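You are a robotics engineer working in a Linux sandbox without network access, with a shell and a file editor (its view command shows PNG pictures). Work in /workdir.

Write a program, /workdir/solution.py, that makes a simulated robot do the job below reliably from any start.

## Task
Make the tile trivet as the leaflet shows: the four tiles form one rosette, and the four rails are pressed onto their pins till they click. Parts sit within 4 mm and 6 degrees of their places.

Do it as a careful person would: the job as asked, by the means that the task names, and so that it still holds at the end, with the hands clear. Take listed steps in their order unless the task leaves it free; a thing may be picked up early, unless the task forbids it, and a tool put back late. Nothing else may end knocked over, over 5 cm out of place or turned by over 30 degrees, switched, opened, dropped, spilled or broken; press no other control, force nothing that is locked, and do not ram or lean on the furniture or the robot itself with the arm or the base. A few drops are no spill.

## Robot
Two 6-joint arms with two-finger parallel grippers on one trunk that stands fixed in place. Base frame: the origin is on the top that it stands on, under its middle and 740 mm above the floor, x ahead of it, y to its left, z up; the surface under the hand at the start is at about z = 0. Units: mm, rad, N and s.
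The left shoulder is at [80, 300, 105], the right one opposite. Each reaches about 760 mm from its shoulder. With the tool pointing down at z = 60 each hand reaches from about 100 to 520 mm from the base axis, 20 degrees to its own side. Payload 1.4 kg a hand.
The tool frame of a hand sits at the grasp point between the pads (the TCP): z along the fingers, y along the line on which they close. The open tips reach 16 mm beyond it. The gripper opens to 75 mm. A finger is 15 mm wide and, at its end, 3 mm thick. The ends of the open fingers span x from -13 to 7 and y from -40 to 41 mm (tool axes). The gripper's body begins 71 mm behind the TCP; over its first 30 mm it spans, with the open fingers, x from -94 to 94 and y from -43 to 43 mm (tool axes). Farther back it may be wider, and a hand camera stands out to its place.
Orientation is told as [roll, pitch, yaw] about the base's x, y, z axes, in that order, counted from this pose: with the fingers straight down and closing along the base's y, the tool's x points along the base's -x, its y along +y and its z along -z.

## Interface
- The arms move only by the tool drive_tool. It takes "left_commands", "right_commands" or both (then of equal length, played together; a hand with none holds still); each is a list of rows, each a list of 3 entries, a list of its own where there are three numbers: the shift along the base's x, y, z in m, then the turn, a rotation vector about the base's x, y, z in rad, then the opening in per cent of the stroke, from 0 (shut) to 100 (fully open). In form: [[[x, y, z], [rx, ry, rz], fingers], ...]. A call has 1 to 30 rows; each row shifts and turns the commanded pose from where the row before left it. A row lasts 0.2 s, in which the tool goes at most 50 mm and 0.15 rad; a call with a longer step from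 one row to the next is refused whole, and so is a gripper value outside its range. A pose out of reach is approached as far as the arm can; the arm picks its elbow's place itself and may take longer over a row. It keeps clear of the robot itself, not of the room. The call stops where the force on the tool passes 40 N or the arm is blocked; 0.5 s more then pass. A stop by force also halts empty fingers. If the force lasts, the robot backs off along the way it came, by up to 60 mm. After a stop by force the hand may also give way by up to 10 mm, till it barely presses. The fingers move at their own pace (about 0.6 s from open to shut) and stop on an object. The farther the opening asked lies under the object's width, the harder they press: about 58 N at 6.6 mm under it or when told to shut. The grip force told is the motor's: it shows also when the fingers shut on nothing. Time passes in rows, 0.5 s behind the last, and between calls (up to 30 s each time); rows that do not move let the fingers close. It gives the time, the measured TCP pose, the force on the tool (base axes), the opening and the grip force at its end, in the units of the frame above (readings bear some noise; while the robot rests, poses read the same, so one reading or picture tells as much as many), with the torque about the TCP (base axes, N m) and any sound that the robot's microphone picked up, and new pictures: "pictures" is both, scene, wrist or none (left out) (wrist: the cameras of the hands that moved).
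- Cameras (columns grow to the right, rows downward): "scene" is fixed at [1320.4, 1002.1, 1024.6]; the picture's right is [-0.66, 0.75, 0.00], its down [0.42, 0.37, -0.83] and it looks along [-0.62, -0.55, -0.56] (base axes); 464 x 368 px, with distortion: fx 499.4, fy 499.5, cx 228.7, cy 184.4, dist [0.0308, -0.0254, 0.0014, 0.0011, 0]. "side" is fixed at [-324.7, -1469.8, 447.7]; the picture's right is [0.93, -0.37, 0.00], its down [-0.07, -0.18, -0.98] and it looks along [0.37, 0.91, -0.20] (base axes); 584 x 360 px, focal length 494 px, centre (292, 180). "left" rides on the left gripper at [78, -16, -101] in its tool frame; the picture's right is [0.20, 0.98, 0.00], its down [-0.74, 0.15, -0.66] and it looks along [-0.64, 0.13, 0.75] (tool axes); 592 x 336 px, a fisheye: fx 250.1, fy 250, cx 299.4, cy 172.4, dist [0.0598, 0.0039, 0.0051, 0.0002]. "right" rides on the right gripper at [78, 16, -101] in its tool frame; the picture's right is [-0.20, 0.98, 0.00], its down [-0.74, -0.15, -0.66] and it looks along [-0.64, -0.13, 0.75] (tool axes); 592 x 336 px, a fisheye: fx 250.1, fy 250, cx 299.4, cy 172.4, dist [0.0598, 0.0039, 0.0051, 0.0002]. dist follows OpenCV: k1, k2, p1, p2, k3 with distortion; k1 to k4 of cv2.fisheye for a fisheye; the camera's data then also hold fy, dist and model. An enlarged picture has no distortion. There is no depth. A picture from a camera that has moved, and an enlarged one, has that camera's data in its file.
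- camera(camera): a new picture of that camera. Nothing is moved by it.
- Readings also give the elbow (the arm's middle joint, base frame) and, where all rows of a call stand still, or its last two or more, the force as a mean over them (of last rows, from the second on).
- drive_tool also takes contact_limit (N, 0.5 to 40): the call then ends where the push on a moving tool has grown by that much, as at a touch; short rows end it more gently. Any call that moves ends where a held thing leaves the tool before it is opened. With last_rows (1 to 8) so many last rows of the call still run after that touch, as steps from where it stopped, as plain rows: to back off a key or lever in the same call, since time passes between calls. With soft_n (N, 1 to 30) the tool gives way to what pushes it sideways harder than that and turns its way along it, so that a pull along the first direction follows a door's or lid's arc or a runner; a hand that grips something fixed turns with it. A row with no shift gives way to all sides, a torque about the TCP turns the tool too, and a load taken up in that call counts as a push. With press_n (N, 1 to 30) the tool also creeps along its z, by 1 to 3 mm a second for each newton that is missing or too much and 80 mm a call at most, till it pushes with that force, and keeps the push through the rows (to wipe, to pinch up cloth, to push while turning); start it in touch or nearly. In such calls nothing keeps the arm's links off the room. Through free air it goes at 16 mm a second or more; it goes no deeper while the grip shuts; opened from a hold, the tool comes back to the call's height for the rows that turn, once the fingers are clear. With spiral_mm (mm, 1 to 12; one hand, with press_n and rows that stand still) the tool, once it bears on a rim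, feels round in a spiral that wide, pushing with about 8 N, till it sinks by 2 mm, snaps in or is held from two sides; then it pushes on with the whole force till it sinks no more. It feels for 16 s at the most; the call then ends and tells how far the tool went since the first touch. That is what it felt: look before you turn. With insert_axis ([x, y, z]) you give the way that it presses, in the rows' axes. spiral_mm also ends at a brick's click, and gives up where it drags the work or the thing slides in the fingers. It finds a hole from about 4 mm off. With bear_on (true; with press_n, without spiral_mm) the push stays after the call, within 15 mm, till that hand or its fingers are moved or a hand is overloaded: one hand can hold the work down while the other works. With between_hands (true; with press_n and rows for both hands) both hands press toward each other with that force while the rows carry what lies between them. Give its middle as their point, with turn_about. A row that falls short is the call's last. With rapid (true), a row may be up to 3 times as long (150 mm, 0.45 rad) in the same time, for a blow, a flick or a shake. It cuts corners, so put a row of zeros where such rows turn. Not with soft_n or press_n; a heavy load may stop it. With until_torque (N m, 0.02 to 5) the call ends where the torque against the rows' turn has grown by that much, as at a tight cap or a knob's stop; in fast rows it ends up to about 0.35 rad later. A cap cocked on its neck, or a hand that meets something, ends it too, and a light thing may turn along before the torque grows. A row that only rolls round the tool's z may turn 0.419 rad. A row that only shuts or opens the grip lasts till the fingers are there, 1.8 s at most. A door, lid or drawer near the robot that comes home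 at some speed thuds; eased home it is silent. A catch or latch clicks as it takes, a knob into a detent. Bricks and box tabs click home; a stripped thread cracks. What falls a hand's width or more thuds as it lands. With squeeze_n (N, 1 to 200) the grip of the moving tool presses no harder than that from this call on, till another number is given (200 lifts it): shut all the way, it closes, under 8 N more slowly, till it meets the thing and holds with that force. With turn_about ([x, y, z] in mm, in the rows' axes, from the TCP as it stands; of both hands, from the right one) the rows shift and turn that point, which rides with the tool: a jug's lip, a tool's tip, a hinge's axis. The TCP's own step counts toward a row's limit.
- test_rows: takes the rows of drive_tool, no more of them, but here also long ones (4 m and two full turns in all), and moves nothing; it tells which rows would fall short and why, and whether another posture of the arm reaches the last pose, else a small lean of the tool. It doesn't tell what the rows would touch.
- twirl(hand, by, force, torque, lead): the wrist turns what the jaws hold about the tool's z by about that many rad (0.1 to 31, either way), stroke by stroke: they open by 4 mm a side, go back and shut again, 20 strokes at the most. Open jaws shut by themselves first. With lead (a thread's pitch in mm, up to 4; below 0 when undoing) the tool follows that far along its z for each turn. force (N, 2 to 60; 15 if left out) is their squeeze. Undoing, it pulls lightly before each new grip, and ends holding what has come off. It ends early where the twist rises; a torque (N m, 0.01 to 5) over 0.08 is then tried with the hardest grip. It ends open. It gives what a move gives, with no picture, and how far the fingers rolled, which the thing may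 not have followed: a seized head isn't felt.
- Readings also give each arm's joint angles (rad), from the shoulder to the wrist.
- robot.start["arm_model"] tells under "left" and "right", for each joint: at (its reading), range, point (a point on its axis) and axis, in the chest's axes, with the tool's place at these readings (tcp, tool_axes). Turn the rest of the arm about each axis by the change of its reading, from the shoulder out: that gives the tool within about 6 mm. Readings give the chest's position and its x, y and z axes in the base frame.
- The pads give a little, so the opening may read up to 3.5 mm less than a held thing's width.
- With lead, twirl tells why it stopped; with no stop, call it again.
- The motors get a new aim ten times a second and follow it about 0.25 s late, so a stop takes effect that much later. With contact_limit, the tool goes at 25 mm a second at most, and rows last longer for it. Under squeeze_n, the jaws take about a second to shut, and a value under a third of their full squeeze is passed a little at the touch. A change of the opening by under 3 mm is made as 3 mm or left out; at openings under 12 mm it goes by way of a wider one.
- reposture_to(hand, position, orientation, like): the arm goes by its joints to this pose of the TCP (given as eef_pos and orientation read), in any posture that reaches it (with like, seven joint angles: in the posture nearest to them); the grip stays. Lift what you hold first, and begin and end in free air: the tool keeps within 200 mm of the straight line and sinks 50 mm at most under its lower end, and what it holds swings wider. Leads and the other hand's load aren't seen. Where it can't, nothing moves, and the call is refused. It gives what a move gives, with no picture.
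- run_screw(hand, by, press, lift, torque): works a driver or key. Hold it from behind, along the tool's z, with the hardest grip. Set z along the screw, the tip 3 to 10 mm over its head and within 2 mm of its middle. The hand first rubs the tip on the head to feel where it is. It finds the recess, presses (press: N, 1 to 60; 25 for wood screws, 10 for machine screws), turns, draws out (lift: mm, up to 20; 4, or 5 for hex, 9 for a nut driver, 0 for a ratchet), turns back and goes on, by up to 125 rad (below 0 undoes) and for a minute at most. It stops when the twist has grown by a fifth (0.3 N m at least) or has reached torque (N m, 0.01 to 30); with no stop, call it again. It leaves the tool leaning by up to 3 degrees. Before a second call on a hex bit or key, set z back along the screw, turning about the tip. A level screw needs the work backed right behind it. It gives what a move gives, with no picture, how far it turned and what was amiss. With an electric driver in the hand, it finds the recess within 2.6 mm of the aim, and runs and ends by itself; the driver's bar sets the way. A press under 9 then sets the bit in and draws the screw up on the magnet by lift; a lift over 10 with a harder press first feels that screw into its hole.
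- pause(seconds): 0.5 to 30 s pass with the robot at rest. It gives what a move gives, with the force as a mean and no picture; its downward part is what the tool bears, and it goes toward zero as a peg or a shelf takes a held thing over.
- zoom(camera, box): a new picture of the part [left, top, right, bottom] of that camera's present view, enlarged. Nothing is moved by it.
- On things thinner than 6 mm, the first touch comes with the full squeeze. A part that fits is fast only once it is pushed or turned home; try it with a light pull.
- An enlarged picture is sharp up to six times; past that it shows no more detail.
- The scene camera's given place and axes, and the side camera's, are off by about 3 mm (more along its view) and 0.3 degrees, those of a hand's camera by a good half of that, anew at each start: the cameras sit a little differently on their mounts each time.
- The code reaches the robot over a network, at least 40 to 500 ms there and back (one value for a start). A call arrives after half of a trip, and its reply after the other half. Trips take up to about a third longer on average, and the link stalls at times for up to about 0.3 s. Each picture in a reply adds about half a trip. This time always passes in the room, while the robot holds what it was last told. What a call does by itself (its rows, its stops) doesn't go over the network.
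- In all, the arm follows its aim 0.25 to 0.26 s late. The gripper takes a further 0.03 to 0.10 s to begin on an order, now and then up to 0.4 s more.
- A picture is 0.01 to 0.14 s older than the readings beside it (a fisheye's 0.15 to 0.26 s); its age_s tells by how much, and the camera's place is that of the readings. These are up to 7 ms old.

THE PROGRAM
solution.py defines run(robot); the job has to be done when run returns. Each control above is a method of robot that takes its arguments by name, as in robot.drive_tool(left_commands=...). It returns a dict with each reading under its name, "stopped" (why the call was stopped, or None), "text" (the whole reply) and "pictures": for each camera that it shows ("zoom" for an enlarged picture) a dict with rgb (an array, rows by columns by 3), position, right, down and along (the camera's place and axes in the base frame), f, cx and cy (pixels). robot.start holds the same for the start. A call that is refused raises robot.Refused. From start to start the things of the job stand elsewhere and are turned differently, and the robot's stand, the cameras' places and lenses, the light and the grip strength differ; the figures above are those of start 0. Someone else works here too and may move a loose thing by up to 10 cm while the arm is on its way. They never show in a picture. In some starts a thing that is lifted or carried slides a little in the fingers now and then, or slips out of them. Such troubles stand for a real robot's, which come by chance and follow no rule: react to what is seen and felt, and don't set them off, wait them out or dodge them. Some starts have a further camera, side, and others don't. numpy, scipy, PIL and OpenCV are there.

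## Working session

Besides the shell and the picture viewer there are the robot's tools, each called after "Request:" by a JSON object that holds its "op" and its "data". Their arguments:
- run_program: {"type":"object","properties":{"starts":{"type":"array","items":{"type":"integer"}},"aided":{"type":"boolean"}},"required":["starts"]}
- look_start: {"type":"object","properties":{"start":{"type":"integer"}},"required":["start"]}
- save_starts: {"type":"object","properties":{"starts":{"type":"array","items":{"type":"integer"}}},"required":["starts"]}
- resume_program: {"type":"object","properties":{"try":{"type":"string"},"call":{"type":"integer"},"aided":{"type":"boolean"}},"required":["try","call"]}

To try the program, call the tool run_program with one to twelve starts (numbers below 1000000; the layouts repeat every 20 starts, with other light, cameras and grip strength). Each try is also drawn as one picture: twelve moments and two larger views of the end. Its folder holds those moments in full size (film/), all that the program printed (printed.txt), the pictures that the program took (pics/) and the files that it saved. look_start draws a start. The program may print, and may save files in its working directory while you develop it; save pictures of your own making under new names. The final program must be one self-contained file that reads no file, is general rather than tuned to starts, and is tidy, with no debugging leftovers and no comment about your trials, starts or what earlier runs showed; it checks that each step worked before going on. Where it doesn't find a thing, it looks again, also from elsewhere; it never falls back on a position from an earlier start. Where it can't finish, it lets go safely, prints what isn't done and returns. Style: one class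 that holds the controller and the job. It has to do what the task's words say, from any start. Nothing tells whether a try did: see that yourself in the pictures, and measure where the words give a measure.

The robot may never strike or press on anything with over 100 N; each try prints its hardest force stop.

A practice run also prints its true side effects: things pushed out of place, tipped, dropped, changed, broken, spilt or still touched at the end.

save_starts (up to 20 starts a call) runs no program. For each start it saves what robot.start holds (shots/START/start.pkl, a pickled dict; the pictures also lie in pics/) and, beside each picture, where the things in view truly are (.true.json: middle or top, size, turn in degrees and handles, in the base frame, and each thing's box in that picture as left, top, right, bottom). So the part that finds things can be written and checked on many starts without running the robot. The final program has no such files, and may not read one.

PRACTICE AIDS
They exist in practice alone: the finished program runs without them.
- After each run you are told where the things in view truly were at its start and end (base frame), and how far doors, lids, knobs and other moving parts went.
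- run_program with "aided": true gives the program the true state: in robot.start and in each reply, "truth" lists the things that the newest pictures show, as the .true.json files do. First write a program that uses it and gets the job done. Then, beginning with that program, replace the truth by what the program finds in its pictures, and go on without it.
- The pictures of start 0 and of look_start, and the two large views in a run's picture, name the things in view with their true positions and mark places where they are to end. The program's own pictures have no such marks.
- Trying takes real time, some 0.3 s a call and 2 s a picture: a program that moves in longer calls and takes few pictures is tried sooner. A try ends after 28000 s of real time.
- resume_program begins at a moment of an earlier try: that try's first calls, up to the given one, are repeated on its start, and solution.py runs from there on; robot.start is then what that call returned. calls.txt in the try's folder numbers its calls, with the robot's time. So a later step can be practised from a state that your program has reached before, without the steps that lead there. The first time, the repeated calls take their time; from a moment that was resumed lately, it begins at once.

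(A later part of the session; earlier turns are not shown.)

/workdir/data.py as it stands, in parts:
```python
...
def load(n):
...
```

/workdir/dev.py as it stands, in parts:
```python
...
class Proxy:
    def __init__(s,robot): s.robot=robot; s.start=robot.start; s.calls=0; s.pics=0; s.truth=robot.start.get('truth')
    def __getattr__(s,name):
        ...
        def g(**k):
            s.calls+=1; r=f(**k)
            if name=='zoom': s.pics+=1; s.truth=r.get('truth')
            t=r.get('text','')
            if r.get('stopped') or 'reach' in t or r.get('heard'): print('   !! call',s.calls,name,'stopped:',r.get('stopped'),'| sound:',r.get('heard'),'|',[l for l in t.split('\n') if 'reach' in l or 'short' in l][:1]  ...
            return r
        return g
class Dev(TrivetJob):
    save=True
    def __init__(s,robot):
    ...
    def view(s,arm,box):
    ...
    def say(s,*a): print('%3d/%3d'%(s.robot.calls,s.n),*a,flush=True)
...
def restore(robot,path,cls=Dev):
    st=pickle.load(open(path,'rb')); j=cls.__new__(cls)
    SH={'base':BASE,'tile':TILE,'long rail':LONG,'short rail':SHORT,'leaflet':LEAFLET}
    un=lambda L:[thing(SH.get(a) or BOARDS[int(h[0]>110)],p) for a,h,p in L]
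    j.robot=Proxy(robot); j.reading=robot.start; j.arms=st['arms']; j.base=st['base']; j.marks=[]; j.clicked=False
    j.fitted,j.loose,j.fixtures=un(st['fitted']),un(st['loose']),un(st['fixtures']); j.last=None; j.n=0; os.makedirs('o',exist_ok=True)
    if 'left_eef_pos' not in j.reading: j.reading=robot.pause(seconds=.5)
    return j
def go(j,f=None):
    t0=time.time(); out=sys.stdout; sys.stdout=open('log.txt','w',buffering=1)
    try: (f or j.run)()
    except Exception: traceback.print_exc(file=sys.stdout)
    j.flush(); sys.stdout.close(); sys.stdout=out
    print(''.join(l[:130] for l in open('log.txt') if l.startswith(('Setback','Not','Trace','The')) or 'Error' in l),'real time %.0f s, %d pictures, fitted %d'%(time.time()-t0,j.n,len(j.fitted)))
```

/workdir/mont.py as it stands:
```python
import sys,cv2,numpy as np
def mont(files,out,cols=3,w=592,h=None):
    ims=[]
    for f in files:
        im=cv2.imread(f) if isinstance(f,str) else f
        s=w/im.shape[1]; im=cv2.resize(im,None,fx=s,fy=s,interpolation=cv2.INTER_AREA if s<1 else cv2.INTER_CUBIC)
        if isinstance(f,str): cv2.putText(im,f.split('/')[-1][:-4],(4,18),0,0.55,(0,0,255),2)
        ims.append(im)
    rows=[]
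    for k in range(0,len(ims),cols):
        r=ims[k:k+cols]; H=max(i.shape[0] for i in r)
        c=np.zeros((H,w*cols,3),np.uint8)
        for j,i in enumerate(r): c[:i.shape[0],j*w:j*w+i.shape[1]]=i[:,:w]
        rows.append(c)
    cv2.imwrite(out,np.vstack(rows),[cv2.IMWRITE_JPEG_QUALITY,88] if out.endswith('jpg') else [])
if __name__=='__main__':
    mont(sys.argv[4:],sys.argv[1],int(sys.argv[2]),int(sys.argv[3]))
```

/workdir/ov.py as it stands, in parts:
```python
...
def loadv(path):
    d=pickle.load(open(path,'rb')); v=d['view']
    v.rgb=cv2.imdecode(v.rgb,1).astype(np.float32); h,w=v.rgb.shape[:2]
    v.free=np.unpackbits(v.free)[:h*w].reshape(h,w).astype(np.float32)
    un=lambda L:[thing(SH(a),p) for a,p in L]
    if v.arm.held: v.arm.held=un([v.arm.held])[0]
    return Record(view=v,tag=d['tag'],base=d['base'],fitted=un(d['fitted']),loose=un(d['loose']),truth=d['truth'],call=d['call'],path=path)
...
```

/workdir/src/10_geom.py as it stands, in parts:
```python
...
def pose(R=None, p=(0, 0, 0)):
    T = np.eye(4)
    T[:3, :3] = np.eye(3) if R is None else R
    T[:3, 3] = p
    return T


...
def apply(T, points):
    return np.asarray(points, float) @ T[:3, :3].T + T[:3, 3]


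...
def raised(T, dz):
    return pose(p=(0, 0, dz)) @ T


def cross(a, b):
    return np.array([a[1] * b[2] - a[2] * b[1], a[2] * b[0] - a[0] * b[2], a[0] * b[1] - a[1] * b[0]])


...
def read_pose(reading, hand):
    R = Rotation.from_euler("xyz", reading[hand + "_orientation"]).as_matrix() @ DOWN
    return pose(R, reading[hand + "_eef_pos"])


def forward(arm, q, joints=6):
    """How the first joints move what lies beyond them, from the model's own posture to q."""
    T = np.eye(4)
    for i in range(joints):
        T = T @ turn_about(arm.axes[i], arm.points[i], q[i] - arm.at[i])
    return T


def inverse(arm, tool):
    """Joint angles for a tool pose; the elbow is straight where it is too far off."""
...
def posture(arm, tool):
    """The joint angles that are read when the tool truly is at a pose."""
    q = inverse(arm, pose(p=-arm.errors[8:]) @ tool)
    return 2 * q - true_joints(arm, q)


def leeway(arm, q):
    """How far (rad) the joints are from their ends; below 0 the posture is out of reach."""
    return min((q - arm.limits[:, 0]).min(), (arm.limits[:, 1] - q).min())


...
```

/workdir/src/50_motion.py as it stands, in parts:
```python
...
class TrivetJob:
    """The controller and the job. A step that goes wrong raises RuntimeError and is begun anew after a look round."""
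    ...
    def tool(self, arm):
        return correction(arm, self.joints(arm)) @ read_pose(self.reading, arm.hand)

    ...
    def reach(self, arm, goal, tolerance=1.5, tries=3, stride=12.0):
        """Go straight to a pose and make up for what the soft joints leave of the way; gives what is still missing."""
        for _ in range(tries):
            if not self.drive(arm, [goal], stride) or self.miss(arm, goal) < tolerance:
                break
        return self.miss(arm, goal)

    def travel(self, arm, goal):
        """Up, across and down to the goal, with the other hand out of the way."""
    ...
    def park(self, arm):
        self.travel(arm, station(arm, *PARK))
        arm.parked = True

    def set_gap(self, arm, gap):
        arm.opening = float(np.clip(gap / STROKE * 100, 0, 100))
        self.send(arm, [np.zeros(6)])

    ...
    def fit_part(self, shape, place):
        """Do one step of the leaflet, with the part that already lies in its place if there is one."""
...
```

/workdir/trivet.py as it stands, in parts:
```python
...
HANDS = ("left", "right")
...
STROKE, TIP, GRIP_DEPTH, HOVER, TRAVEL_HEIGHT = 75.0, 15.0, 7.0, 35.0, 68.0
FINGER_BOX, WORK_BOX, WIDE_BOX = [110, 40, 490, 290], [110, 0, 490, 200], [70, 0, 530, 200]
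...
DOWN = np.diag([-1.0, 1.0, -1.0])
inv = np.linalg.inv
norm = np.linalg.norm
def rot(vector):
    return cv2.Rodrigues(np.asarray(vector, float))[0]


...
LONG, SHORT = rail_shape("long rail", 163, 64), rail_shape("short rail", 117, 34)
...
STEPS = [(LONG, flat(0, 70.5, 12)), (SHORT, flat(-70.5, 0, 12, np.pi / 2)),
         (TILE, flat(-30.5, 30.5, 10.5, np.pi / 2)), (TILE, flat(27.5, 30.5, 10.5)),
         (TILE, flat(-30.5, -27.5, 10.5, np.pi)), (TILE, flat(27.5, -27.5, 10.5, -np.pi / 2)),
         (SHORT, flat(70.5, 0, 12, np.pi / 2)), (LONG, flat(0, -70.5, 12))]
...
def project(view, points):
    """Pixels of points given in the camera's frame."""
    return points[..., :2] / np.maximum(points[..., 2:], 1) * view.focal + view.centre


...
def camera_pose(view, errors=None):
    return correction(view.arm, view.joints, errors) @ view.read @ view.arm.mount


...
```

View /workdir/v/m1.jpg

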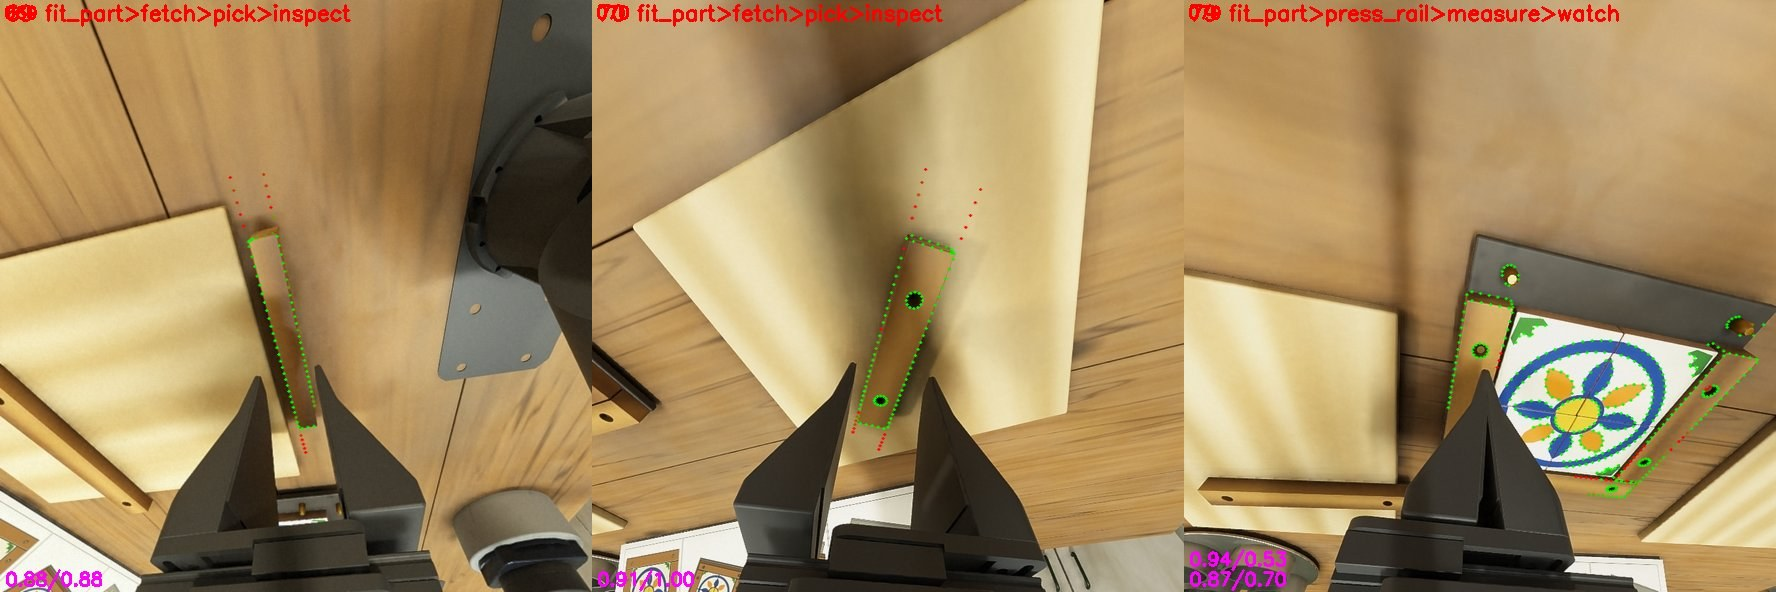

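```bash
cd /workdir && grep -n "PLAN\|Setback\|!!\|Not \|survey" runs/019_start51/log.txt | cut -c1-200 | cut -d: -f2-; cat > t18.py <<'EOF'
from ov import *
r='019_start51'; last=None
for f in sorted(glob.glob('runs/%s/o/*.pkl'%r)):
    d=pickle.load(open(f,'rb')); tr=d['truth']
    s=[(t['centre'],t['tilt']) for t in tr if 'short' in t['name']]; b=[(t['centre'][:2],t['yaw']) for t in tr if 'base' in t['name']]
    if b and b!=last: print(f[-7:-4],d['call'],b); last=b
print(s)
EOF
python3 t18.py
```

```text
 34/ 14 survey base [336.05  33.07] -72.2 loose t420,213,15 t459,303,10 t232,346,15 t238,260,16 s248,-224,18 l373,-281,16 l252,-128,17 s483,-145,8 fix 3
 34/ 14 PLAN step 0 long rail [ 373.37 -280.88   15.67] right cost 0.7 lean 8 
   !! call 81 drive_tool stopped: None | sound: None | ['right hand out of reach, approached as far as the arm can: row 2 (row 2: joint 6 at its end (1 is at the shoulder); short by 10.0 mm and 0.01
Setback: the long rail doesn't go down on its pins
141/ 44 survey base [323.92  25.81] -77.5 loose t421,213,14 t459,303,10 t231,345,15 t237,259,16 s248,-224,18 l251,-127,17 l384,37,17 s480,-145,9 fix 3
141/ 44 PLAN step 0 long rail [383.79  37.48  16.53] left cost 0.5 lean 8 
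   !! call 173 drive_tool stopped: None | sound: snap | 
177/ 50 PLAN step 1 short rail [ 480.38 -145.35    8.74] right cost 8.3 lean 0 via [150.1   0.    6.5]
Setback: the fingers don't get down beside the short rail
218/ 64 survey base [324.11  25.56] -77.5 loose t421,212,14 t460,303,9 t232,346,15 t237,260,16 l251,-128,17 s248,-225,18 s483,-146,8 fix 3
218/ 64 PLAN step 1 short rail [ 482.84 -146.1     7.91] right cost 9.0 lean 8 via [150.1   0.    6.5]
   !! call 233 drive_tool stopped: None | sound: None | ["right hand out of reach, approached as far as the arm can: row 15 (row 15: the arm would meet the robot's body; short by 5.0 mm and 0.017 r
   !! call 234 drive_tool stopped: None | sound: None | ["right hand out of reach, approached as far as the arm can: row 2 (row 2: the arm would meet the robot's body; short by 5.0 mm and 0.017 rad
   !! call 235 drive_tool stopped: None | sound: None | ["right hand out of reach, approached as far as the arm can: row 2 (row 2: the arm would meet the robot's body; short by 4.0 mm and 0.017 rad
Setback: the right hand doesn't get where it is sent
298/ 91 survey base [324.04  25.58] -77.5 loose t421,212,14 t460,303,10 t237,259,16 t232,345,15 s248,-224,18 l251,-128,17 s479,-144,10 fix 3
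298/ 91 PLAN step 1 short rail [ 478.8  -144.35    9.52] right cost 9.1 lean 8 via [150.1   0.    6.5]
312/ 92 PLAN step 1 short rail [150.1   0.    6.5] left cost 0.5 lean 8 
   !! call 395 drive_tool stopped: None | sound: snap | 
397/113 PLAN step 2 tile [236.85 259.32  15.98] left cost 0.0 lean 0 
433/121 PLAN step 3 tile [459.61 303.13   9.54] left cost 0.7 lean 8 
471/129 PLAN step 4 tile [420.55 212.36  14.4 ] left cost 0.0 lean 0 
510/137 PLAN step 5 tile [231.73 345.33  15.25] left cost 0.0 lean 0 
538/143 PLAN step 6 short rail [ 247.96 -224.22   17.68] right cost 0.0 lean 0 
   !! call 563 drive_tool stopped: None | sound: snap | 
567/147 PLAN step 7 long rail [ 250.93 -127.73   17.3 ] right cost 0.0 lean 0 
   !! call 594 drive_tool stopped: None | sound: snap | 
001 3 [([336.0, 33.0], -72.0)]
019 73 [([325.0, 27.0], -77.0)]
020 83 [([325.0, 26.0], -77.0)]
[([310.0, 95.0, 18.0], 0), ([340.0, -42.0, 18.0], 0)]
```

```bash
cd /workdir && cat > t18.py <<'EOF'
from ov import *
from mont import mont
ims=[]
for f,c in (('019_start49/o/069',(265,260)),('019_start49/o/070',(325,275)),('019_start49/o/073',None),('019_start49/o/033',None),('019_start51/o/092',None),('019_start51/o/093',None)):
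    d=loadv('runs/%s.pkl'%f); v=d.view
    if c is None:
        if v.arm.held: T=inv(v.arm.mount)@v.arm.held.pose
        else: T=inv(camera_pose(v))@min((p for p in d.loose if p.shape is SHORT),key=lambda p:norm(p.pose[:2,3]-camera_pose(v)[:2,3])).pose
        px=project(v,apply(T,[(-45,0,6),(45,0,6)])); c=px[px[:,1].argmin()].astype(int)
    im=cv2.cvtColor(v.rgb.astype(np.uint8),cv2.COLOR_RGB2BGR)[max(0,c[1]-65):c[1]+65,c[0]-65:c[0]+65]
    ims.append(im)
mont(ims,'v/m1.jpg',3,480)
EOF
python3 t18.py
```

```text
(no output)
```

View /workdir/v/m1.jpg

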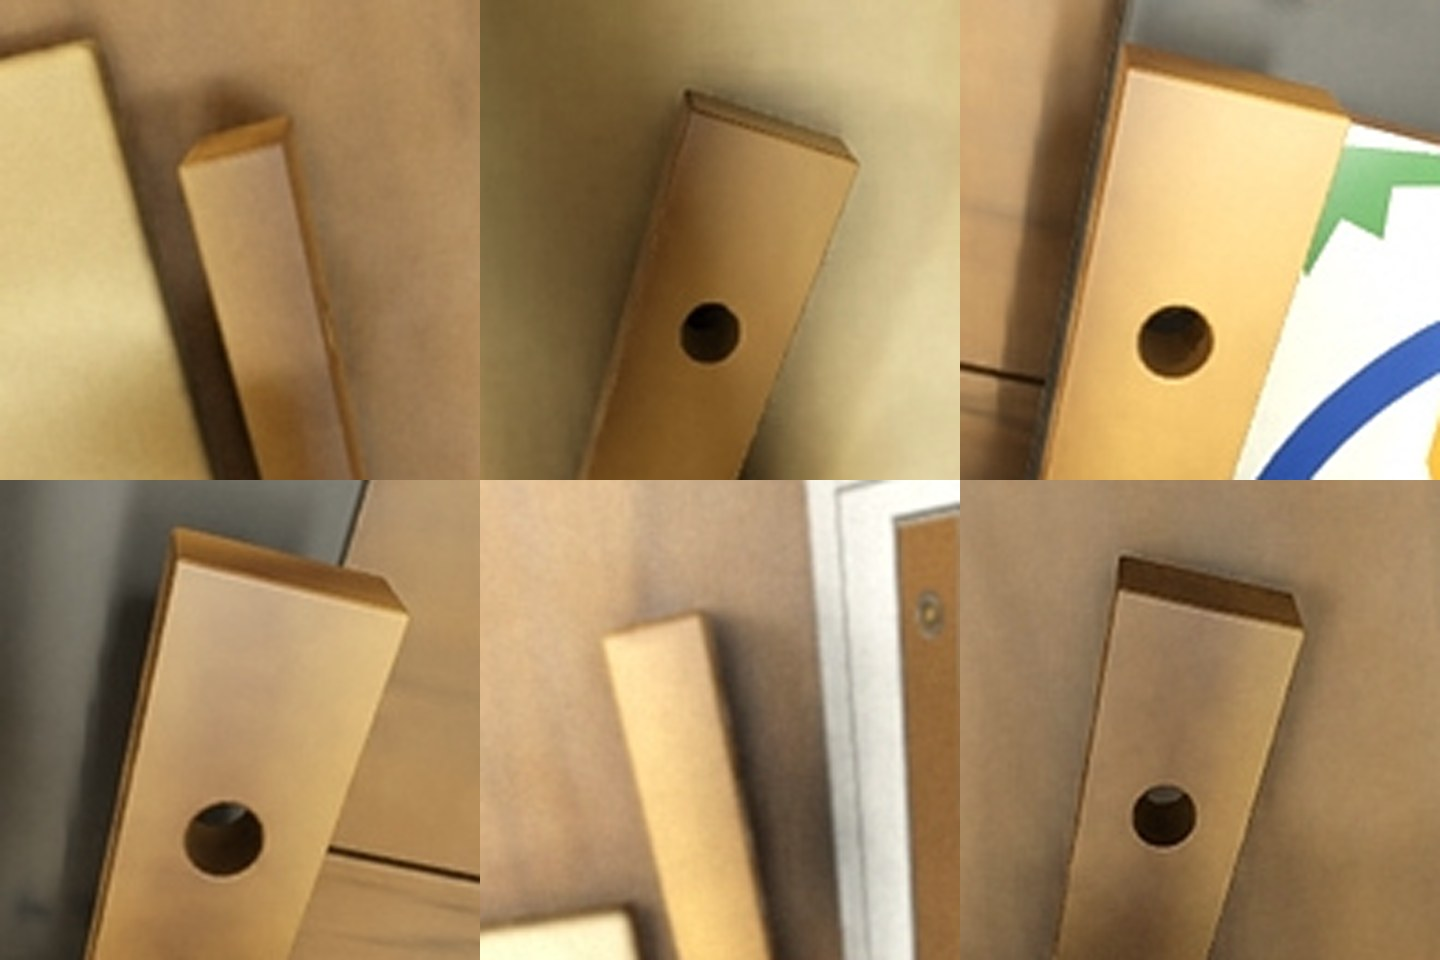

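```bash
cd /workdir
sed -n '2,/Setback/p' runs/019_start51/log.txt | cut -c1-185; python3 mont.py v/m1.jpg 3 592 runs/019_start51/o/0{17,18,19,20,21,22}.jpg
```

```text
 34/ 14 PLAN step 0 long rail [ 373.37 -280.88   15.67] right cost 0.7 lean 8 
 37/ 15 inspect [ 0.41  0.32 -0.19 -0.    1.05  0.03] 0.83/1.00
 41/ 15 picked gap 21.1 hold [-0.69  0.    0.61 -0.    0.35  0.  ]
 43/ 16 watch dbase [ 0.35 -0.93 -0.05 -0.  ] dhold [-0.29  0.02  0.78  0.1  -0.06  0.11] off [ 1.93 -0.43 26.95] [ 0.24 -0.61  0.42] 0.92/0.72 0.83/0.58
 46/ 17 watch dbase [ 0.48  0.43 -0.06  0.01] dhold [ 0.   -0.01  0.11  0.01 -0.03 -0.05] off [ 0.33 -0.23 13.53] [ 0.1   0.01 -0.17] 0.92/0.72 0.85/0.50
 50/ 18 watch dbase [-0.73 -0.23 -0.03  0.05] dhold [ 0.02  0.06 -0.1   0.05  0.19  0.04] off [-0.05  0.37  4.6 ] [ 0.26 -0.14 -0.09] 0.94/0.72 0.86/0.47
   !! call 81 drive_tool stopped: None | sound: None | ['right hand out of reach, approached as far as the arm can: row 2 (row 2: joint 6 at its end (1 is at the shoulder); short by 10.
 83/ 20 measure dbase [ 0.32 -0.1   0.95 -0.17] off [-1.88  0.6   2.04] [ 0.04 -1.82  0.2 ] slack  0.75/0.54 0.66/0.51
Setback: the long rail doesn't go down on its pins
```

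View /workdir/v/m1.jpg

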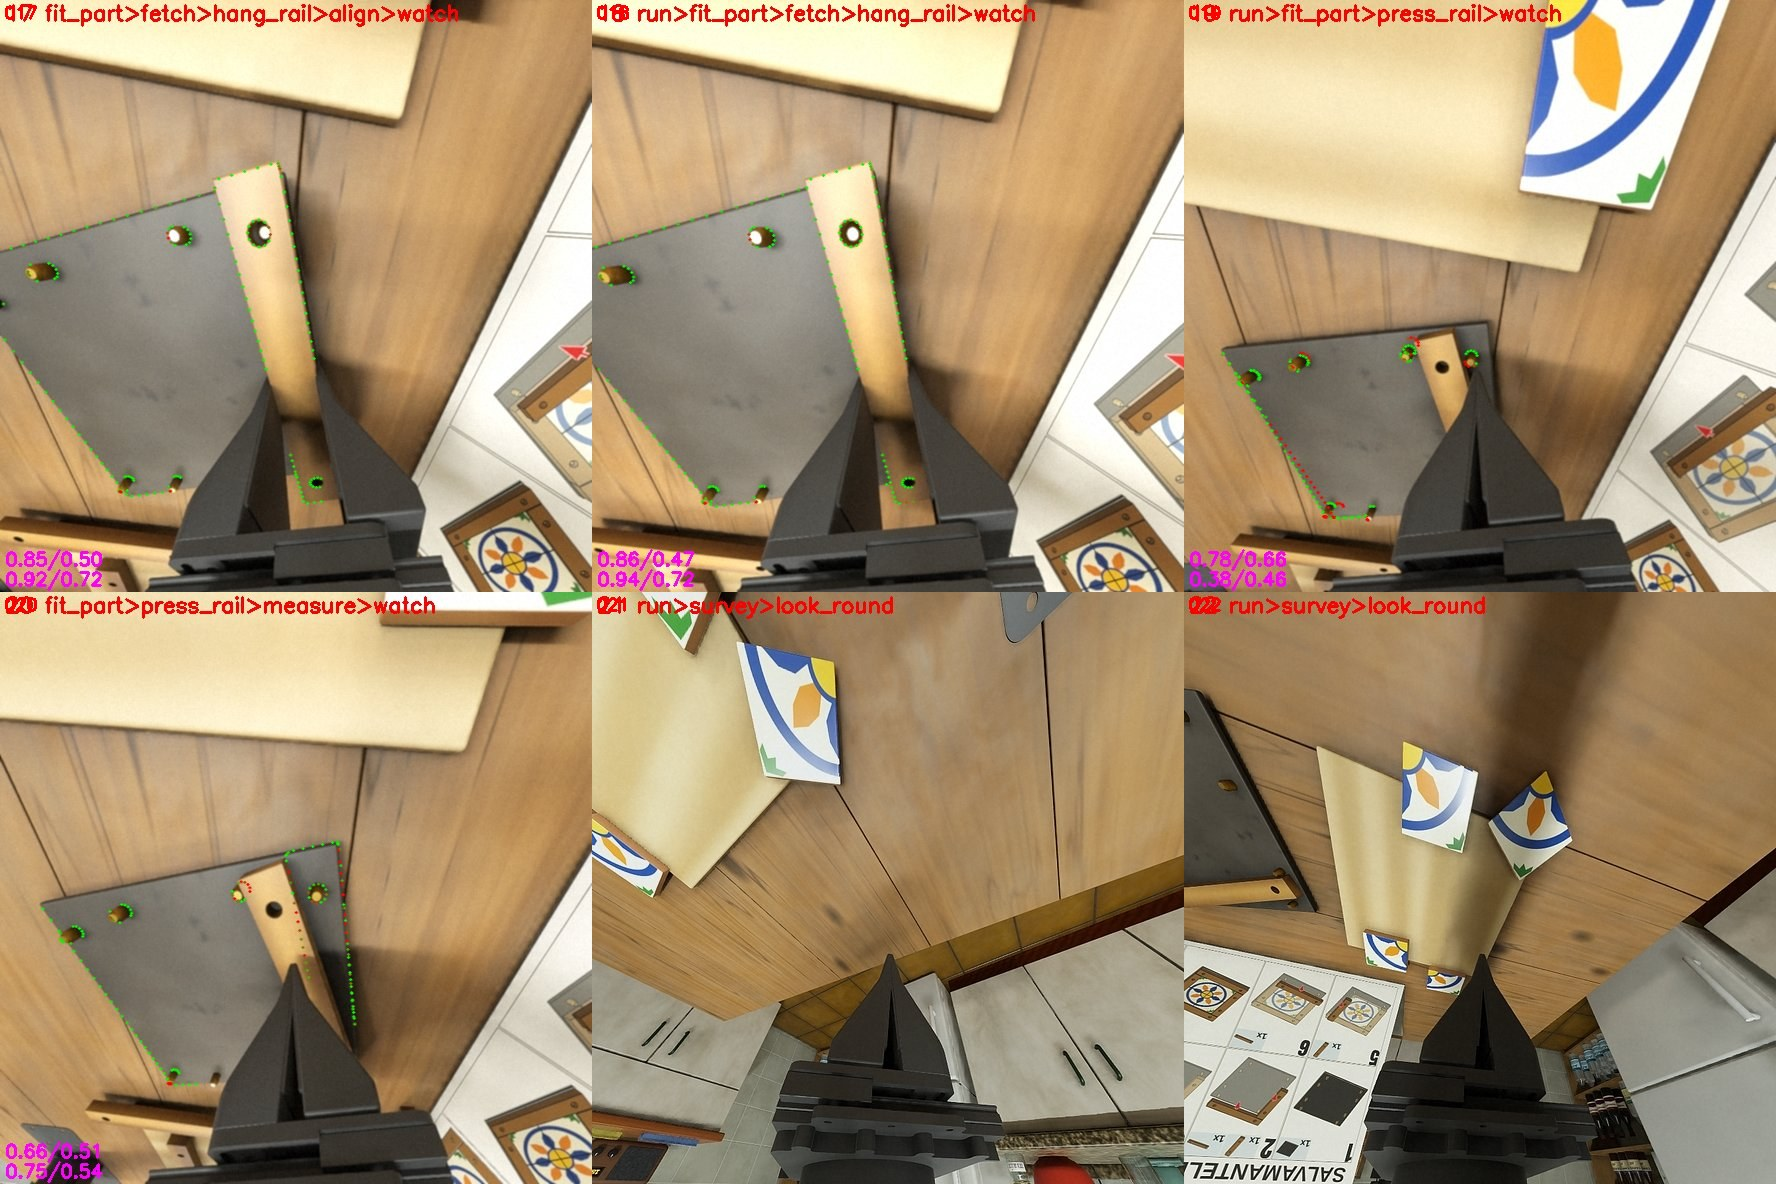

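```bash
cd /workdir && python3 - <<'EOF'
s=open('dev.py').read()
s=s.replace("s.calls=0; s.pics=0;","s.calls=0; s.pics=0; s.f=open('readings.txt','w',buffering=1);")
s=s.replace("            t=r.get('text','')\n","""            t=r.get('text','')
            for h in HANDS:
                if h+'_commands' in k:
                    c=k[h+'_commands']; who='>'.join(f.name for f in traceback.extract_stack()[-6:-2] if 'trivet' in f.filename)
                    print(s.calls,who[-28:],h[0],len(c),np.sum([x[0] for x in c],0).round(4)*1000,k.get('press_n',''),'->',r[h+'_eef_pos'],'F',np.round(r[h+'_ft_force']).astype(int),'gap',r[h+'_finger_gap'],r.get('heard') or '',file=s.f)
""")
open('dev.py','w').write(s)
EOF
cat > solution.py <<'EOF'
import sys; sys.path.insert(0,'/workdir')
from dev import *
class D(Dev):
    on=False
    def release(s,arm,extra):
        s.on=True; return super().release(arm,extra)
    def send(s,arm,rows,**k):
        r=super().send(arm,rows,**k)
        if s.on:
            s.view(arm,WORK_BOX); s.say([(t['name'][:6],t['centre'],t['yaw'],t['tilt']) for t in s.robot.truth if 'base' in t['name'] or ('long' in t['name'] and t['centre'][1]>-50)])
        return r
def run(robot):
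    j=restore(robot,'/workdir/runs/019_start51/state34.pkl',D); go(j,lambda:j.fit_part(*STEPS[0]))
EOF
```

```text
(no output)
```

Request:
{"op": "resume_program", "data": {"try": "019_start51", "call": 34, "aided": true}}

```text
start 51: the program ran to its end; ended at 87 s after 46 calls; force stops 0; side effects: none; picture: runs/020_start51/film.png
truly, at the start (base frame, mm): trivet base middle [336.0, 33.0, 11.0], turned -72.0 degrees; patterned tile middle [461.0, 304.0, 11.0], turned 1.0 degrees; patterned tile middle [238.0, 260.0, 15.0], turned 0.0 degrees; patterned tile middle [233.0, 346.0, 14.0], turned -38.0 degrees; patterned tile middle [422.0, 213.0, 15.0], turned -90.0 degrees; long rail middle [374.0, -280.0, 17.0], turned -71.0 degrees; short rail middle [482.0, -144.0, 11.0], turned 4.0 degrees; long rail middle [252.0, -126.0, 17.0], turned 176.0 degrees; short rail middle [249.0, -223.0, 17.0], turned 0.0 degrees; tile board middle [334.0, 259.0, 5.0], turned -92.0 degrees; rail board middle [335.0, -223.0, 5.0], turned -90.0 degrees; jar carrier middle [575.0, -313.0, 16.0], turned -90.0 degrees; trivet leaflet middle [595.0, 27.0, 133.0], turned -90.0 degrees
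truly, at the end (base frame, mm): trivet base middle [336.0, 33.0, 11.0], turned -72.0 degrees; patterned tile middle [461.0, 304.0, 11.0], turned 1.0 degrees; patterned tile middle [238.0, 260.0, 15.0], turned 0.0 degrees; patterned tile middle [233.0, 346.0, 14.0], turned -38.0 degrees; patterned tile middle [422.0, 213.0, 15.0], turned -90.0 degrees; long rail middle [404.0, 55.0, 18.0], turned -72.0 degrees; short rail middle [482.0, -144.0, 11.0], turned 4.0 degrees; long rail middle [252.0, -126.0, 17.0], turned 176.0 degrees; short rail middle [249.0, -223.0, 17.0], turned 0.0 degrees; trivet leaflet middle [595.0, 27.0, 133.0], turned -90.0 degrees; tile board middle [334.0, 259.0, 5.0], turned -92.0 degrees; rail board middle [335.0, -223.0, 5.0], turned -90.0 degrees; jar carrier middle [575.0, -313.0, 16.0], turned -90.0 degrees
 real time 63 s, 18 pictures, fitted 1
```

```bash
cd /workdir && cut -c1-170 runs/020_start51/log.txt | head -24; cat runs/020_start51/readings.txt | tail -22; sed -n '50,74p' runs/019_start51/calls.txt | cut -c1-20 | tr '\n' ';'
```

```text
  0/  0 PLAN step 0 long rail [ 373.37 -280.88   15.67] right cost 0.7 lean 8 
  3/  1 inspect [ 0.58  0.24 -0.09 -0.    0.87  0.03] 0.84/1.00
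  7/  1 picked gap 21.1 hold [-0.95  0.   -0.01  0.    0.02  0.  ]
  9/  2 watch dbase [-0.46 -1.49 -0.22  0.1 ] dhold [-0.47  0.02  0.94  0.19  0.05  0.02] off [ 2.47  1.06 29.68] [ 0.43 -0.41  0.24] 0.95/0.72 0.81/0.58
 12/  3 watch dbase [0.22 0.22 0.03 0.05] dhold [ 0.01 -0.01  0.04 -0.07 -0.02 -0.02] off [ 1.11 -0.98 13.32] [ 0.08 -0.07 -0.26] 0.91/0.72 0.84/0.49
 15/  4 watch dbase [-0.14  0.08  0.18 -0.06] dhold [ 0.01  0.05 -0.05  0.08 -0.01  0.  ] off [-0.2   1.21 15.1 ] [-0.03 -0.11 -0.02] 0.95/0.72 0.82/0.53
 18/  5 watch dbase [-0.22 -0.31  0.07  0.02] dhold [-0.02 -0.02  0.04 -0.11 -0.01 -0.02] off [ 0.05 -0.68 12.73] [-0.27 -0.24  0.02] 0.91/0.72 0.82/0.50
 22/  6 watch dbase [-0.06  0.16  0.02  0.04] dhold [-0.02  0.02  0.02  0.1   0.09 -0.01] off [-0.3  -0.22  3.97] [ 0.37  0.06 -0.03] 0.93/0.72 0.89/0.46
 24/  7 [('trivet', [336.0, 33.0, 11.0], -72.0, 0), ('long r', [404.0, 55.0, 19.0], -72.0, 0)]
 26/  8 [('trivet', [336.0, 33.0, 11.0], -72.0, 0), ('long r', [404.0, 55.0, 19.0], -72.0, 0)]
 28/  9 [('trivet', [336.0, 33.0, 11.0], -72.0, 0), ('long r', [404.0, 55.0, 19.0], -72.0, 0)]
 30/ 10 [('trivet', [336.0, 33.0, 11.0], -72.0, 0), ('long r', [404.0, 55.0, 19.0], -72.0, 0)]
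 32/ 11 [('trivet', [336.0, 33.0, 11.0], -72.0, 0), ('long r', [404.0, 55.0, 19.0], -72.0, 0)]
 34/ 12 [('trivet', [336.0, 33.0, 11.0], -72.0, 0), ('long r', [404.0, 55.0, 19.0], -72.0, 0)]
 36/ 13 [('trivet', [336.0, 33.0, 11.0], -72.0, 0), ('long r', [404.0, 55.0, 19.0], -72.0, 0)]
   !! call 37 drive_tool stopped: None | sound: snap | 
 38/ 14 [('trivet', [336.0, 33.0, 11.0], -72.0, 0), ('long r', [404.0, 55.0, 18.0], -72.0, 0)]
 40/ 15 [('trivet', [336.0, 33.0, 11.0], -72.0, 0), ('long r', [404.0, 55.0, 18.0], -72.0, 0)]
 42/ 16 [('trivet', [336.0, 33.0, 11.0], -72.0, 0), ('long r', [404.0, 55.0, 18.0], -72.0, 0)]
 44/ 17 [('trivet', [336.0, 33.0, 11.0], -72.0, 0), ('long r', [404.0, 55.0, 18.0], -72.0, 0)]
 46/ 18 [('trivet', [336.0, 33.0, 11.0], -72.0, 0), ('long r', [404.0, 55.0, 18.0], -72.0, 0)]
8 fetch>travel>drive r 15 [ 26.8 335.4   8.7]  -> [399.0, 55.2, 64.4] F [8 6 2] gap 21.1 
10 bring>reach>drive r 3 [ -1.6   1.4 -14.3]  -> [397.4, 54.9, 47.7] F [1 1 1] gap 21.1 
11 bring>reach>drive r 1 [0.2 1.8 1.8]  -> [397.0, 55.9, 47.9] F [-2 -2 -1] gap 21.1 
13 bring>reach>drive r 1 [0.8 0.9 1.3]  -> [398.8, 57.4, 49.7] F [-4 -4 -2] gap 21.1 
14 bring>reach>drive r 1 [-0.7 -0.1 -0. ]  -> [398.8, 57.9, 50.0] F [6 5 1] gap 21.1 
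16 bring>reach>drive r 1 [-0.9 -0.6 -0.4]  -> [397.8, 57.7, 49.0] F [1 1 0] gap 21.1 
17 bring>reach>drive r 1 [-0.1 -0.3  0.4]  -> [396.8, 57.3, 47.6] F [2 2 0] gap 21.1 
19 bring>reach>drive r 2 [ 0.2  0.2 -3.5]  -> [397.3, 58.1, 43.7] F [4 2 0] gap 21.1 
20 bring>reach>drive r 3 [-0.2 -0.5 -4.8]  -> [397.1, 57.8, 40.5] F [9 7 1] gap 21.1 
21 bring>reach>drive r 1 [-0.2  0.  -1.4]  -> [397.0, 57.9, 38.7] F [2 1 0] gap 21.1 
23 release>set_gap r 1 [0. 0. 0.]  -> [396.3, 57.9, 38.1] F [2 1 0] gap 27.0 
25 release>reach>drive r 4 [ 1.2  0.1 28.5]  -> [396.9, 57.6, 64.7] F [-2 -1 -2] gap 27.0 
27 press_rail>hover>drive r 1 [ 3.4 -5.6 -0.5]  -> [399.2, 53.4, 64.2] F [-6 -3 -2] gap 27.0 
29 press_rail>hover>set_gap r 1 [0. 0. 0.]  -> [398.4, 53.7, 64.8] F [ 0  0 -1] gap 0.0 
31 press_rail>reach>drive r 3 [  0.1   0.3 -18. ]  -> [398.5, 54.4, 51.3] F [2 2 1] gap 0.0 
33 press_rail>reach>drive r 1 [ 0.  -0.2 -4.3]  -> [398.2, 53.6, 47.6] F [-10  -5  -2] gap 0.0 
35 fit_part>press_rail r 7 [0. 0. 0.] 18 -> [399.2, 58.2, 44.1] F [ 0 -1  8] gap 0.0 
37 fit_part>press_rail r 7 [0. 0. 0.] 30 -> [403.9, 69.2, 41.2] F [-3 -6 18] gap 0.0 snap
39 press_rail>reach>drive r 3 [ -5.6 -13.9  28.5]  -> [404.0, 68.2, 41.9] F [-3 -1  6] gap 0.0 
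41 press_rail>reach>drive r 3 [ -4.5 -15.2  23.2]  -> [397.1, 46.1, 43.2] F [-8 -3  1] gap 0.0 
43 press_rail>reach>drive r 2 [ 1.5  7.7 21.8]  -> [388.2, 35.1, 45.0] F [-5 -3 -1] gap 0.0 
45 press_rail>reach>drive r 3 [11.2 18.  20.2]  -> [400.6, 48.5, 60.0] F [-1 -1 -1] gap 0.0 
50 78.5 s zoom;51 79.6 s drive_tool;52 81.1 s drive_tool;53 82.1 s drive_tool;54 83.2 s drive_tool;55 84.5 s drive_tool;56 86.5 s drive_tool;57 88.6 s drive_tool;58 90.7 s drive_tool;59 92.3 s drive_tool;60 94.0 s drive_tool;61 95.3 s drive_tool;62 96.6 s drive_tool;63 97.9 s drive_tool;64 99.4 s drive_tool;65 101.4 s drive_too;66 103.5 s drive_too;67 105.6 s drive_too;68 107.2 s drive_too;69 108.7 s drive_too;70 109.8 s drive_too;71 110.7 s drive_too;72 112.4 s drive_too;73 112.5 s zoom;74 114.2 s drive_too;
```

```bash
cd /workdir
cat > solution.py <<'EOF'
import sys; sys.path.insert(0,'/workdir')
from dev import *
def run(robot):
    j=TrivetJob(robot); out=[]; arm=j.arms[1]; j.set_gap(arm,0)
    for x,y,yaw,lean in ((330,30,0,0),(330,30,1.57,0),(330,30,-1.57,0),(200,-20,0,0),(300,-330,0.7,0.2),(430,-300,0,-0.2)):
        R=rot(yaw*Z)@rot(lean*Y)@DOWN; T=pose(R,np.array([x,y,0])-TIP*R[:,2])
        if leeway(arm,posture(arm,T))<.05: print('skip',x,y,yaw); continue
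        j.travel(arm,raised(T,20)); j.reach(arm,raised(T,3),1.5,3,6)
        r0=j.reading; seq=[]
        for k in range(6):
            j.send(arm,[np.r_[0,0,-5,0,0,0]]*2); r=j.reading
            seq.append({a:b for a,b in r.items() if a!='pictures'})
            if r['stopped']: print(k,r['stopped']); break
        j.send(arm,[np.r_[0,0,10,0,0,0]]*(len(seq)+2))
        out.append(({a:b for a,b in r0.items() if a!='pictures'},seq))
    j.park(arm)
    pickle.dump((arm,out),open('stiff.pkl','wb'))
EOF
```

```text
(no output)
```

Request:
{"op": "run_program", "data": {"starts": [42]}}

```text
start 42: the program ran to its end; ended at 83 s after 56 calls; force stops 1, the hardest at 42 N; side effects: none; picture: runs/021_start42/film.png
truly, at the start (base frame, mm): trivet base middle [275.0, 133.0, 11.0], turned -52.0 degrees; patterned tile middle [265.0, 482.0, 15.0], turned -156.0 degrees; patterned tile middle [222.0, 314.0, 11.0], turned -29.0 degrees; patterned tile middle [363.0, 436.0, 15.0], turned 6.0 degrees; patterned tile middle [418.0, 347.0, 15.0], turned 53.0 degrees; long rail middle [415.0, -123.0, 17.0], turned -89.0 degrees; short rail middle [264.0, -94.0, 17.0], turned -157.0 degrees; long rail middle [358.0, -124.0, 17.0], turned -89.0 degrees; short rail middle [154.0, -164.0, 12.0], turned 100.0 degrees; tile board middle [345.0, 383.0, 5.0], turned -87.0 degrees; rail board middle [330.0, -124.0, 5.0], turned -89.0 degrees; jar carrier middle [575.0, -213.0, 16.0], turned -90.0 degrees; trivet leaflet middle [577.0, 138.0, 133.0], turned -90.0 degrees
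truly, at the end (base frame, mm): trivet base middle [275.0, 133.0, 11.0], turned -52.0 degrees; patterned tile middle [265.0, 482.0, 15.0], turned -156.0 degrees; patterned tile middle [222.0, 314.0, 11.0], turned -29.0 degrees; patterned tile middle [363.0, 436.0, 15.0], turned 6.0 degrees; patterned tile middle [418.0, 347.0, 15.0], turned 53.0 degrees; long rail middle [415.0, -123.0, 17.0], turned -89.0 degrees; short rail middle [264.0, -94.0, 17.0], turned -157.0 degrees; long rail middle [358.0, -124.0, 17.0], turned -89.0 degrees; short rail middle [154.0, -164.0, 12.0], turned 100.0 degrees; tile board middle [345.0, 383.0, 5.0], turned -87.0 degrees; trivet leaflet middle [577.0, 138.0, 133.0], turned -90.0 degrees; rail board middle [330.0, -124.0, 5.0], turned -89.0 degrees
skip 330 30 -1.57
5 stopped in row 2 (right hand): the force on the tool passed its limit at 42 N (the readings are from after the stop); the commanded pose is now the measured one
```

```bash
cd /workdir && cat > t19.py <<'EOF'
from ov import *
arm,out=pickle.load(open('runs/021_start42/stiff.pkl','rb')); h='right'
print(arm.points-arm.points[0]); print(arm.axes); print(arm.tool[:3,3]-arm.points[0])
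def jac(q,p):
    J=np.zeros((6,6))
    for i in range(6):
        T=forward(arm,q,i); a=T[:3,:3]@arm.axes[i]; J[:3,i]=np.cross(a,p-apply(T,arm.points[i])); J[3:,i]=a
    return J
A=[];B=[]
for r0,seq in out:
    T0=read_pose(r0,h); tip0=apply(T0,(0,0,TIP)); print('--',tip0)
    for k,r in enumerate(seq):
        if r['stopped']: continue
        T=read_pose(r,h); q=inverse(arm,T); qc=inverse(arm,raised(T0,-10*(k+1)))
        tau=jac(q,T[:3,3]).T@np.r_[r[h+'_ft_force'],1000*np.array(r[h+'_moment'])]/1000
        A.append(q-qc); B.append(tau)
        if k%2: print(apply(T,(0,0,TIP))-tip0,np.array(r[h+'_ft_force']),'dq',np.degrees(q-qc),'tau',tau)
A=np.array(A);B=np.array(B); k=(A*B).sum(0)/(A*A).sum(0); print('kp',k,'res',(B-A*k).std(0))
EOF
python3 t19.py
```

```text
[[  0.    0.    0. ]
 [ 20.    0.2  40.9]
 [137.7   0.9 277.2]
 [389.4   2.5 293.8]
 [426.    2.7 218.3]
 [385.1   2.7 184.5]]
[[ 0.    0.    1.  ]
 [-0.01  1.    0.  ]
 [-0.01  1.    0.  ]
 [-0.01  1.    0.  ]
 [-1.   -0.01  0.04]
 [-0.04  0.01 -1.  ]]
[336.    3.4  55.4]
-- [330.76  30.06   3.3 ]
[ 0.19  0.22 -1.4 ] [2.6 0.3 9.1] dq [-0.02 -1.45 -1.81  2.69 -0.07 -0.03] tau [-0.84 -3.8  -2.51 -0.17  0.07  0.07]
[-0.91  0.7  -2.1 ] [ 3.2  2.5 15.6] dq [-0.07 -3.31 -3.03  5.28 -0.54 -0.07] tau [-0.4  -6.54 -4.47 -0.43 -0.35  0.14]
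[-0.85  0.77 -2.79] [ 1.8 -1.6 22.6] dq [-0.29 -5.78 -3.26  7.07 -1.09 -0.29] tau [-1.07 -9.08 -5.06  0.56 -0.33  0.  ]
-- [330.39  30.41   6.  ]
[ 0.6   0.63 -4.3 ] [4.5 6.1 9.1] dq [ 0.09 -0.83 -2.15  2.66  0.26 -0.02] tau [ 0.15 -4.3  -3.99 -1.46  0.23 -0.19]
[ 1.5   0.08 -5.29] [ 0.3  2.3 15.5] dq [ 0.07 -2.99 -2.84  4.61  0.52 -0.04] tau [ 0.52 -6.47 -3.98 -0.04  0.22 -0.02]
[ 1.1  -0.19 -5.99] [ 0.3  2.6 22.3] dq [ 0.19 -4.88 -4.03  7.35  0.79  0.08] tau [ 0.61 -9.15 -5.49  0.15  0.39 -0.05]
-- [199.32 -21.66   2.7 ]
[-0.16  0.26 -0.8 ] [ 1.9  3.1 13. ] dq [-0.12 -1.8  -2.3   4.03 -0.32 -0.12] tau [-0.12 -4.   -3.84 -0.47 -0.45  0.16]
[-0.5   0.52 -1.7 ] [ 1.3 -2.5 25.3] dq [-0.42 -4.49 -3.44  7.15 -1.   -0.41] tau [-0.73 -7.03 -4.66  1.05 -0.53 -0.07]
[-2.64 -2.03 -6.6 ] [ 1.4 -4.8 34.4] dq [-0.54 -6.73 -4.18 10.56 -1.33 -0.53] tau [-1.12 -9.45 -5.87  1.67 -0.69 -0.11]
-- [ 300.01 -330.23    3.42]
[ 0.9  -0.56 -1.29] [ 3.6  2.7 17.2] dq [ 0.28 -2.16 -1.96  3.83  0.6   0.12] tau [ 0.73 -4.3  -4.05  0.24  0.24  0.  ]
[-1.51 -0.37 -3.24] [ 0.7  4.9 28.6] dq [ 0.84 -4.4  -3.4   8.07  1.29  0.41] tau [ 1.25 -6.66 -4.9   1.59  0.39  0.09]
-- [ 428.76 -299.76    1.28]
[ 0.4  -0.07 -1.38] [-1.2  0.5 10.2] dq [-0.07 -1.81 -1.9   3.31 -0.12 -0.01] tau [ 0.17 -3.4  -2.04  0.27 -0.06  0.03]
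[ 0.41 -0.18 -2.04] [-0.6  0.5 21.2] dq [-0.06 -4.4  -2.89  6.09 -0.07 -0.06] tau [ 0.16 -7.17 -4.85  0.09 -0.05  0.04]
[-0.69 -0.17 -6.04] [-5.8 -0.9 29.7] dq [-0.08 -6.49 -3.87  9.16 -0.14 -0.08] tau [-0.35 -9.75 -5.28  1.13  0.12 -0.01]
kp [104.3   94.16  86.99   4.77  22.45   5.53] res [0.3  1.1  0.74 0.74 0.13 0.1 ]
```

```bash
cd /workdir && cat > t20.py <<'EOF'
from ov import *
arm,out=pickle.load(open('runs/021_start42/stiff.pkl','rb')); h='right'
def compl(arm,q,K):
    tip=apply(forward(arm,q)@arm.tool,TIP*Z)
    J=np.array([cross(T[:3,:3]@a,tip-apply(T,p)) for i,(a,p) in enumerate(zip(arm.axes,arm.points)) for T in [forward(arm,q,i)]]).T
    return J/K@J.T/1000
for K in ([80,80,80,10,10,10],[80,80,80,10,25,10]):
  print(K)
  for r0,seq in out:
    T0=read_pose(r0,h); tip0=apply(T0,(0,0,TIP)); C=compl(arm,inverse(arm,T0),np.array(K,float))
    k=4; r=seq[k]; tip=apply(read_pose(r,h),(0,0,TIP))
    print('pred',np.linalg.solve(C,tip-(tip0-[0,0,10*(k+1)])),'meas',np.array(r[h+'_ft_force']),'aim',C@Z)
  d=loadv('runs/020_start51/o/012.pkl'); C=compl(d.view.arm,d.view.joints,np.array(K,float)); f=np.linalg.solve(C,Z); print('slid case: ratio',f/f[2],'aim',C@Z)
EOF
python3 t20.py
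```

```text
[80, 80, 80, 10, 10, 10]
pred [ 0.3  -1.94 17.21] meas [ 2.4  0.5 20. ] aim [-0.04  0.78  2.85]
pred [-1.4 -0.  16. ] meas [ 1.7  3.1 18.8] aim [0.63 0.07 2.83]
pred [ 1.96 -4.12 27.39] meas [ 1.5 -4.  29.5] aim [-0.22  0.9   1.78]
pred [ 3.16  6.81 32.07] meas [ 3.3  7.1 34.4] aim [-0.85 -0.88  1.68]
pred [-4.82 -0.07 24.61] meas [-3.8  0.4 25.5] aim [1.64 0.01 2.26]
slid case: ratio [-0.08 -0.44  1.  ] aim [0.69 2.35 4.6 ]
[80, 80, 80, 10, 25, 10]
pred [-0.24 -1.43 17.32] meas [ 2.4  0.5 20. ] aim [0.21 0.54 2.79]
pred [-0.91 -0.36 16.08] meas [ 1.7  3.1 18.8] aim [0.4  0.23 2.79]
pred [ 0.87 -3.41 27.6 ] meas [ 1.5 -4.  29.5] aim [0.12 0.67 1.7 ]
pred [ 3.33  5.12 32.35] meas [ 3.3  7.1 34.4] aim [-0.91 -0.39  1.55]
pred [-4.82 -0.08 24.61] meas [-3.8  0.4 25.5] aim [1.64 0.   2.26]
slid case: ratio [-0.14 -0.35  1.  ] aim [1.26 1.65 4.08]
```

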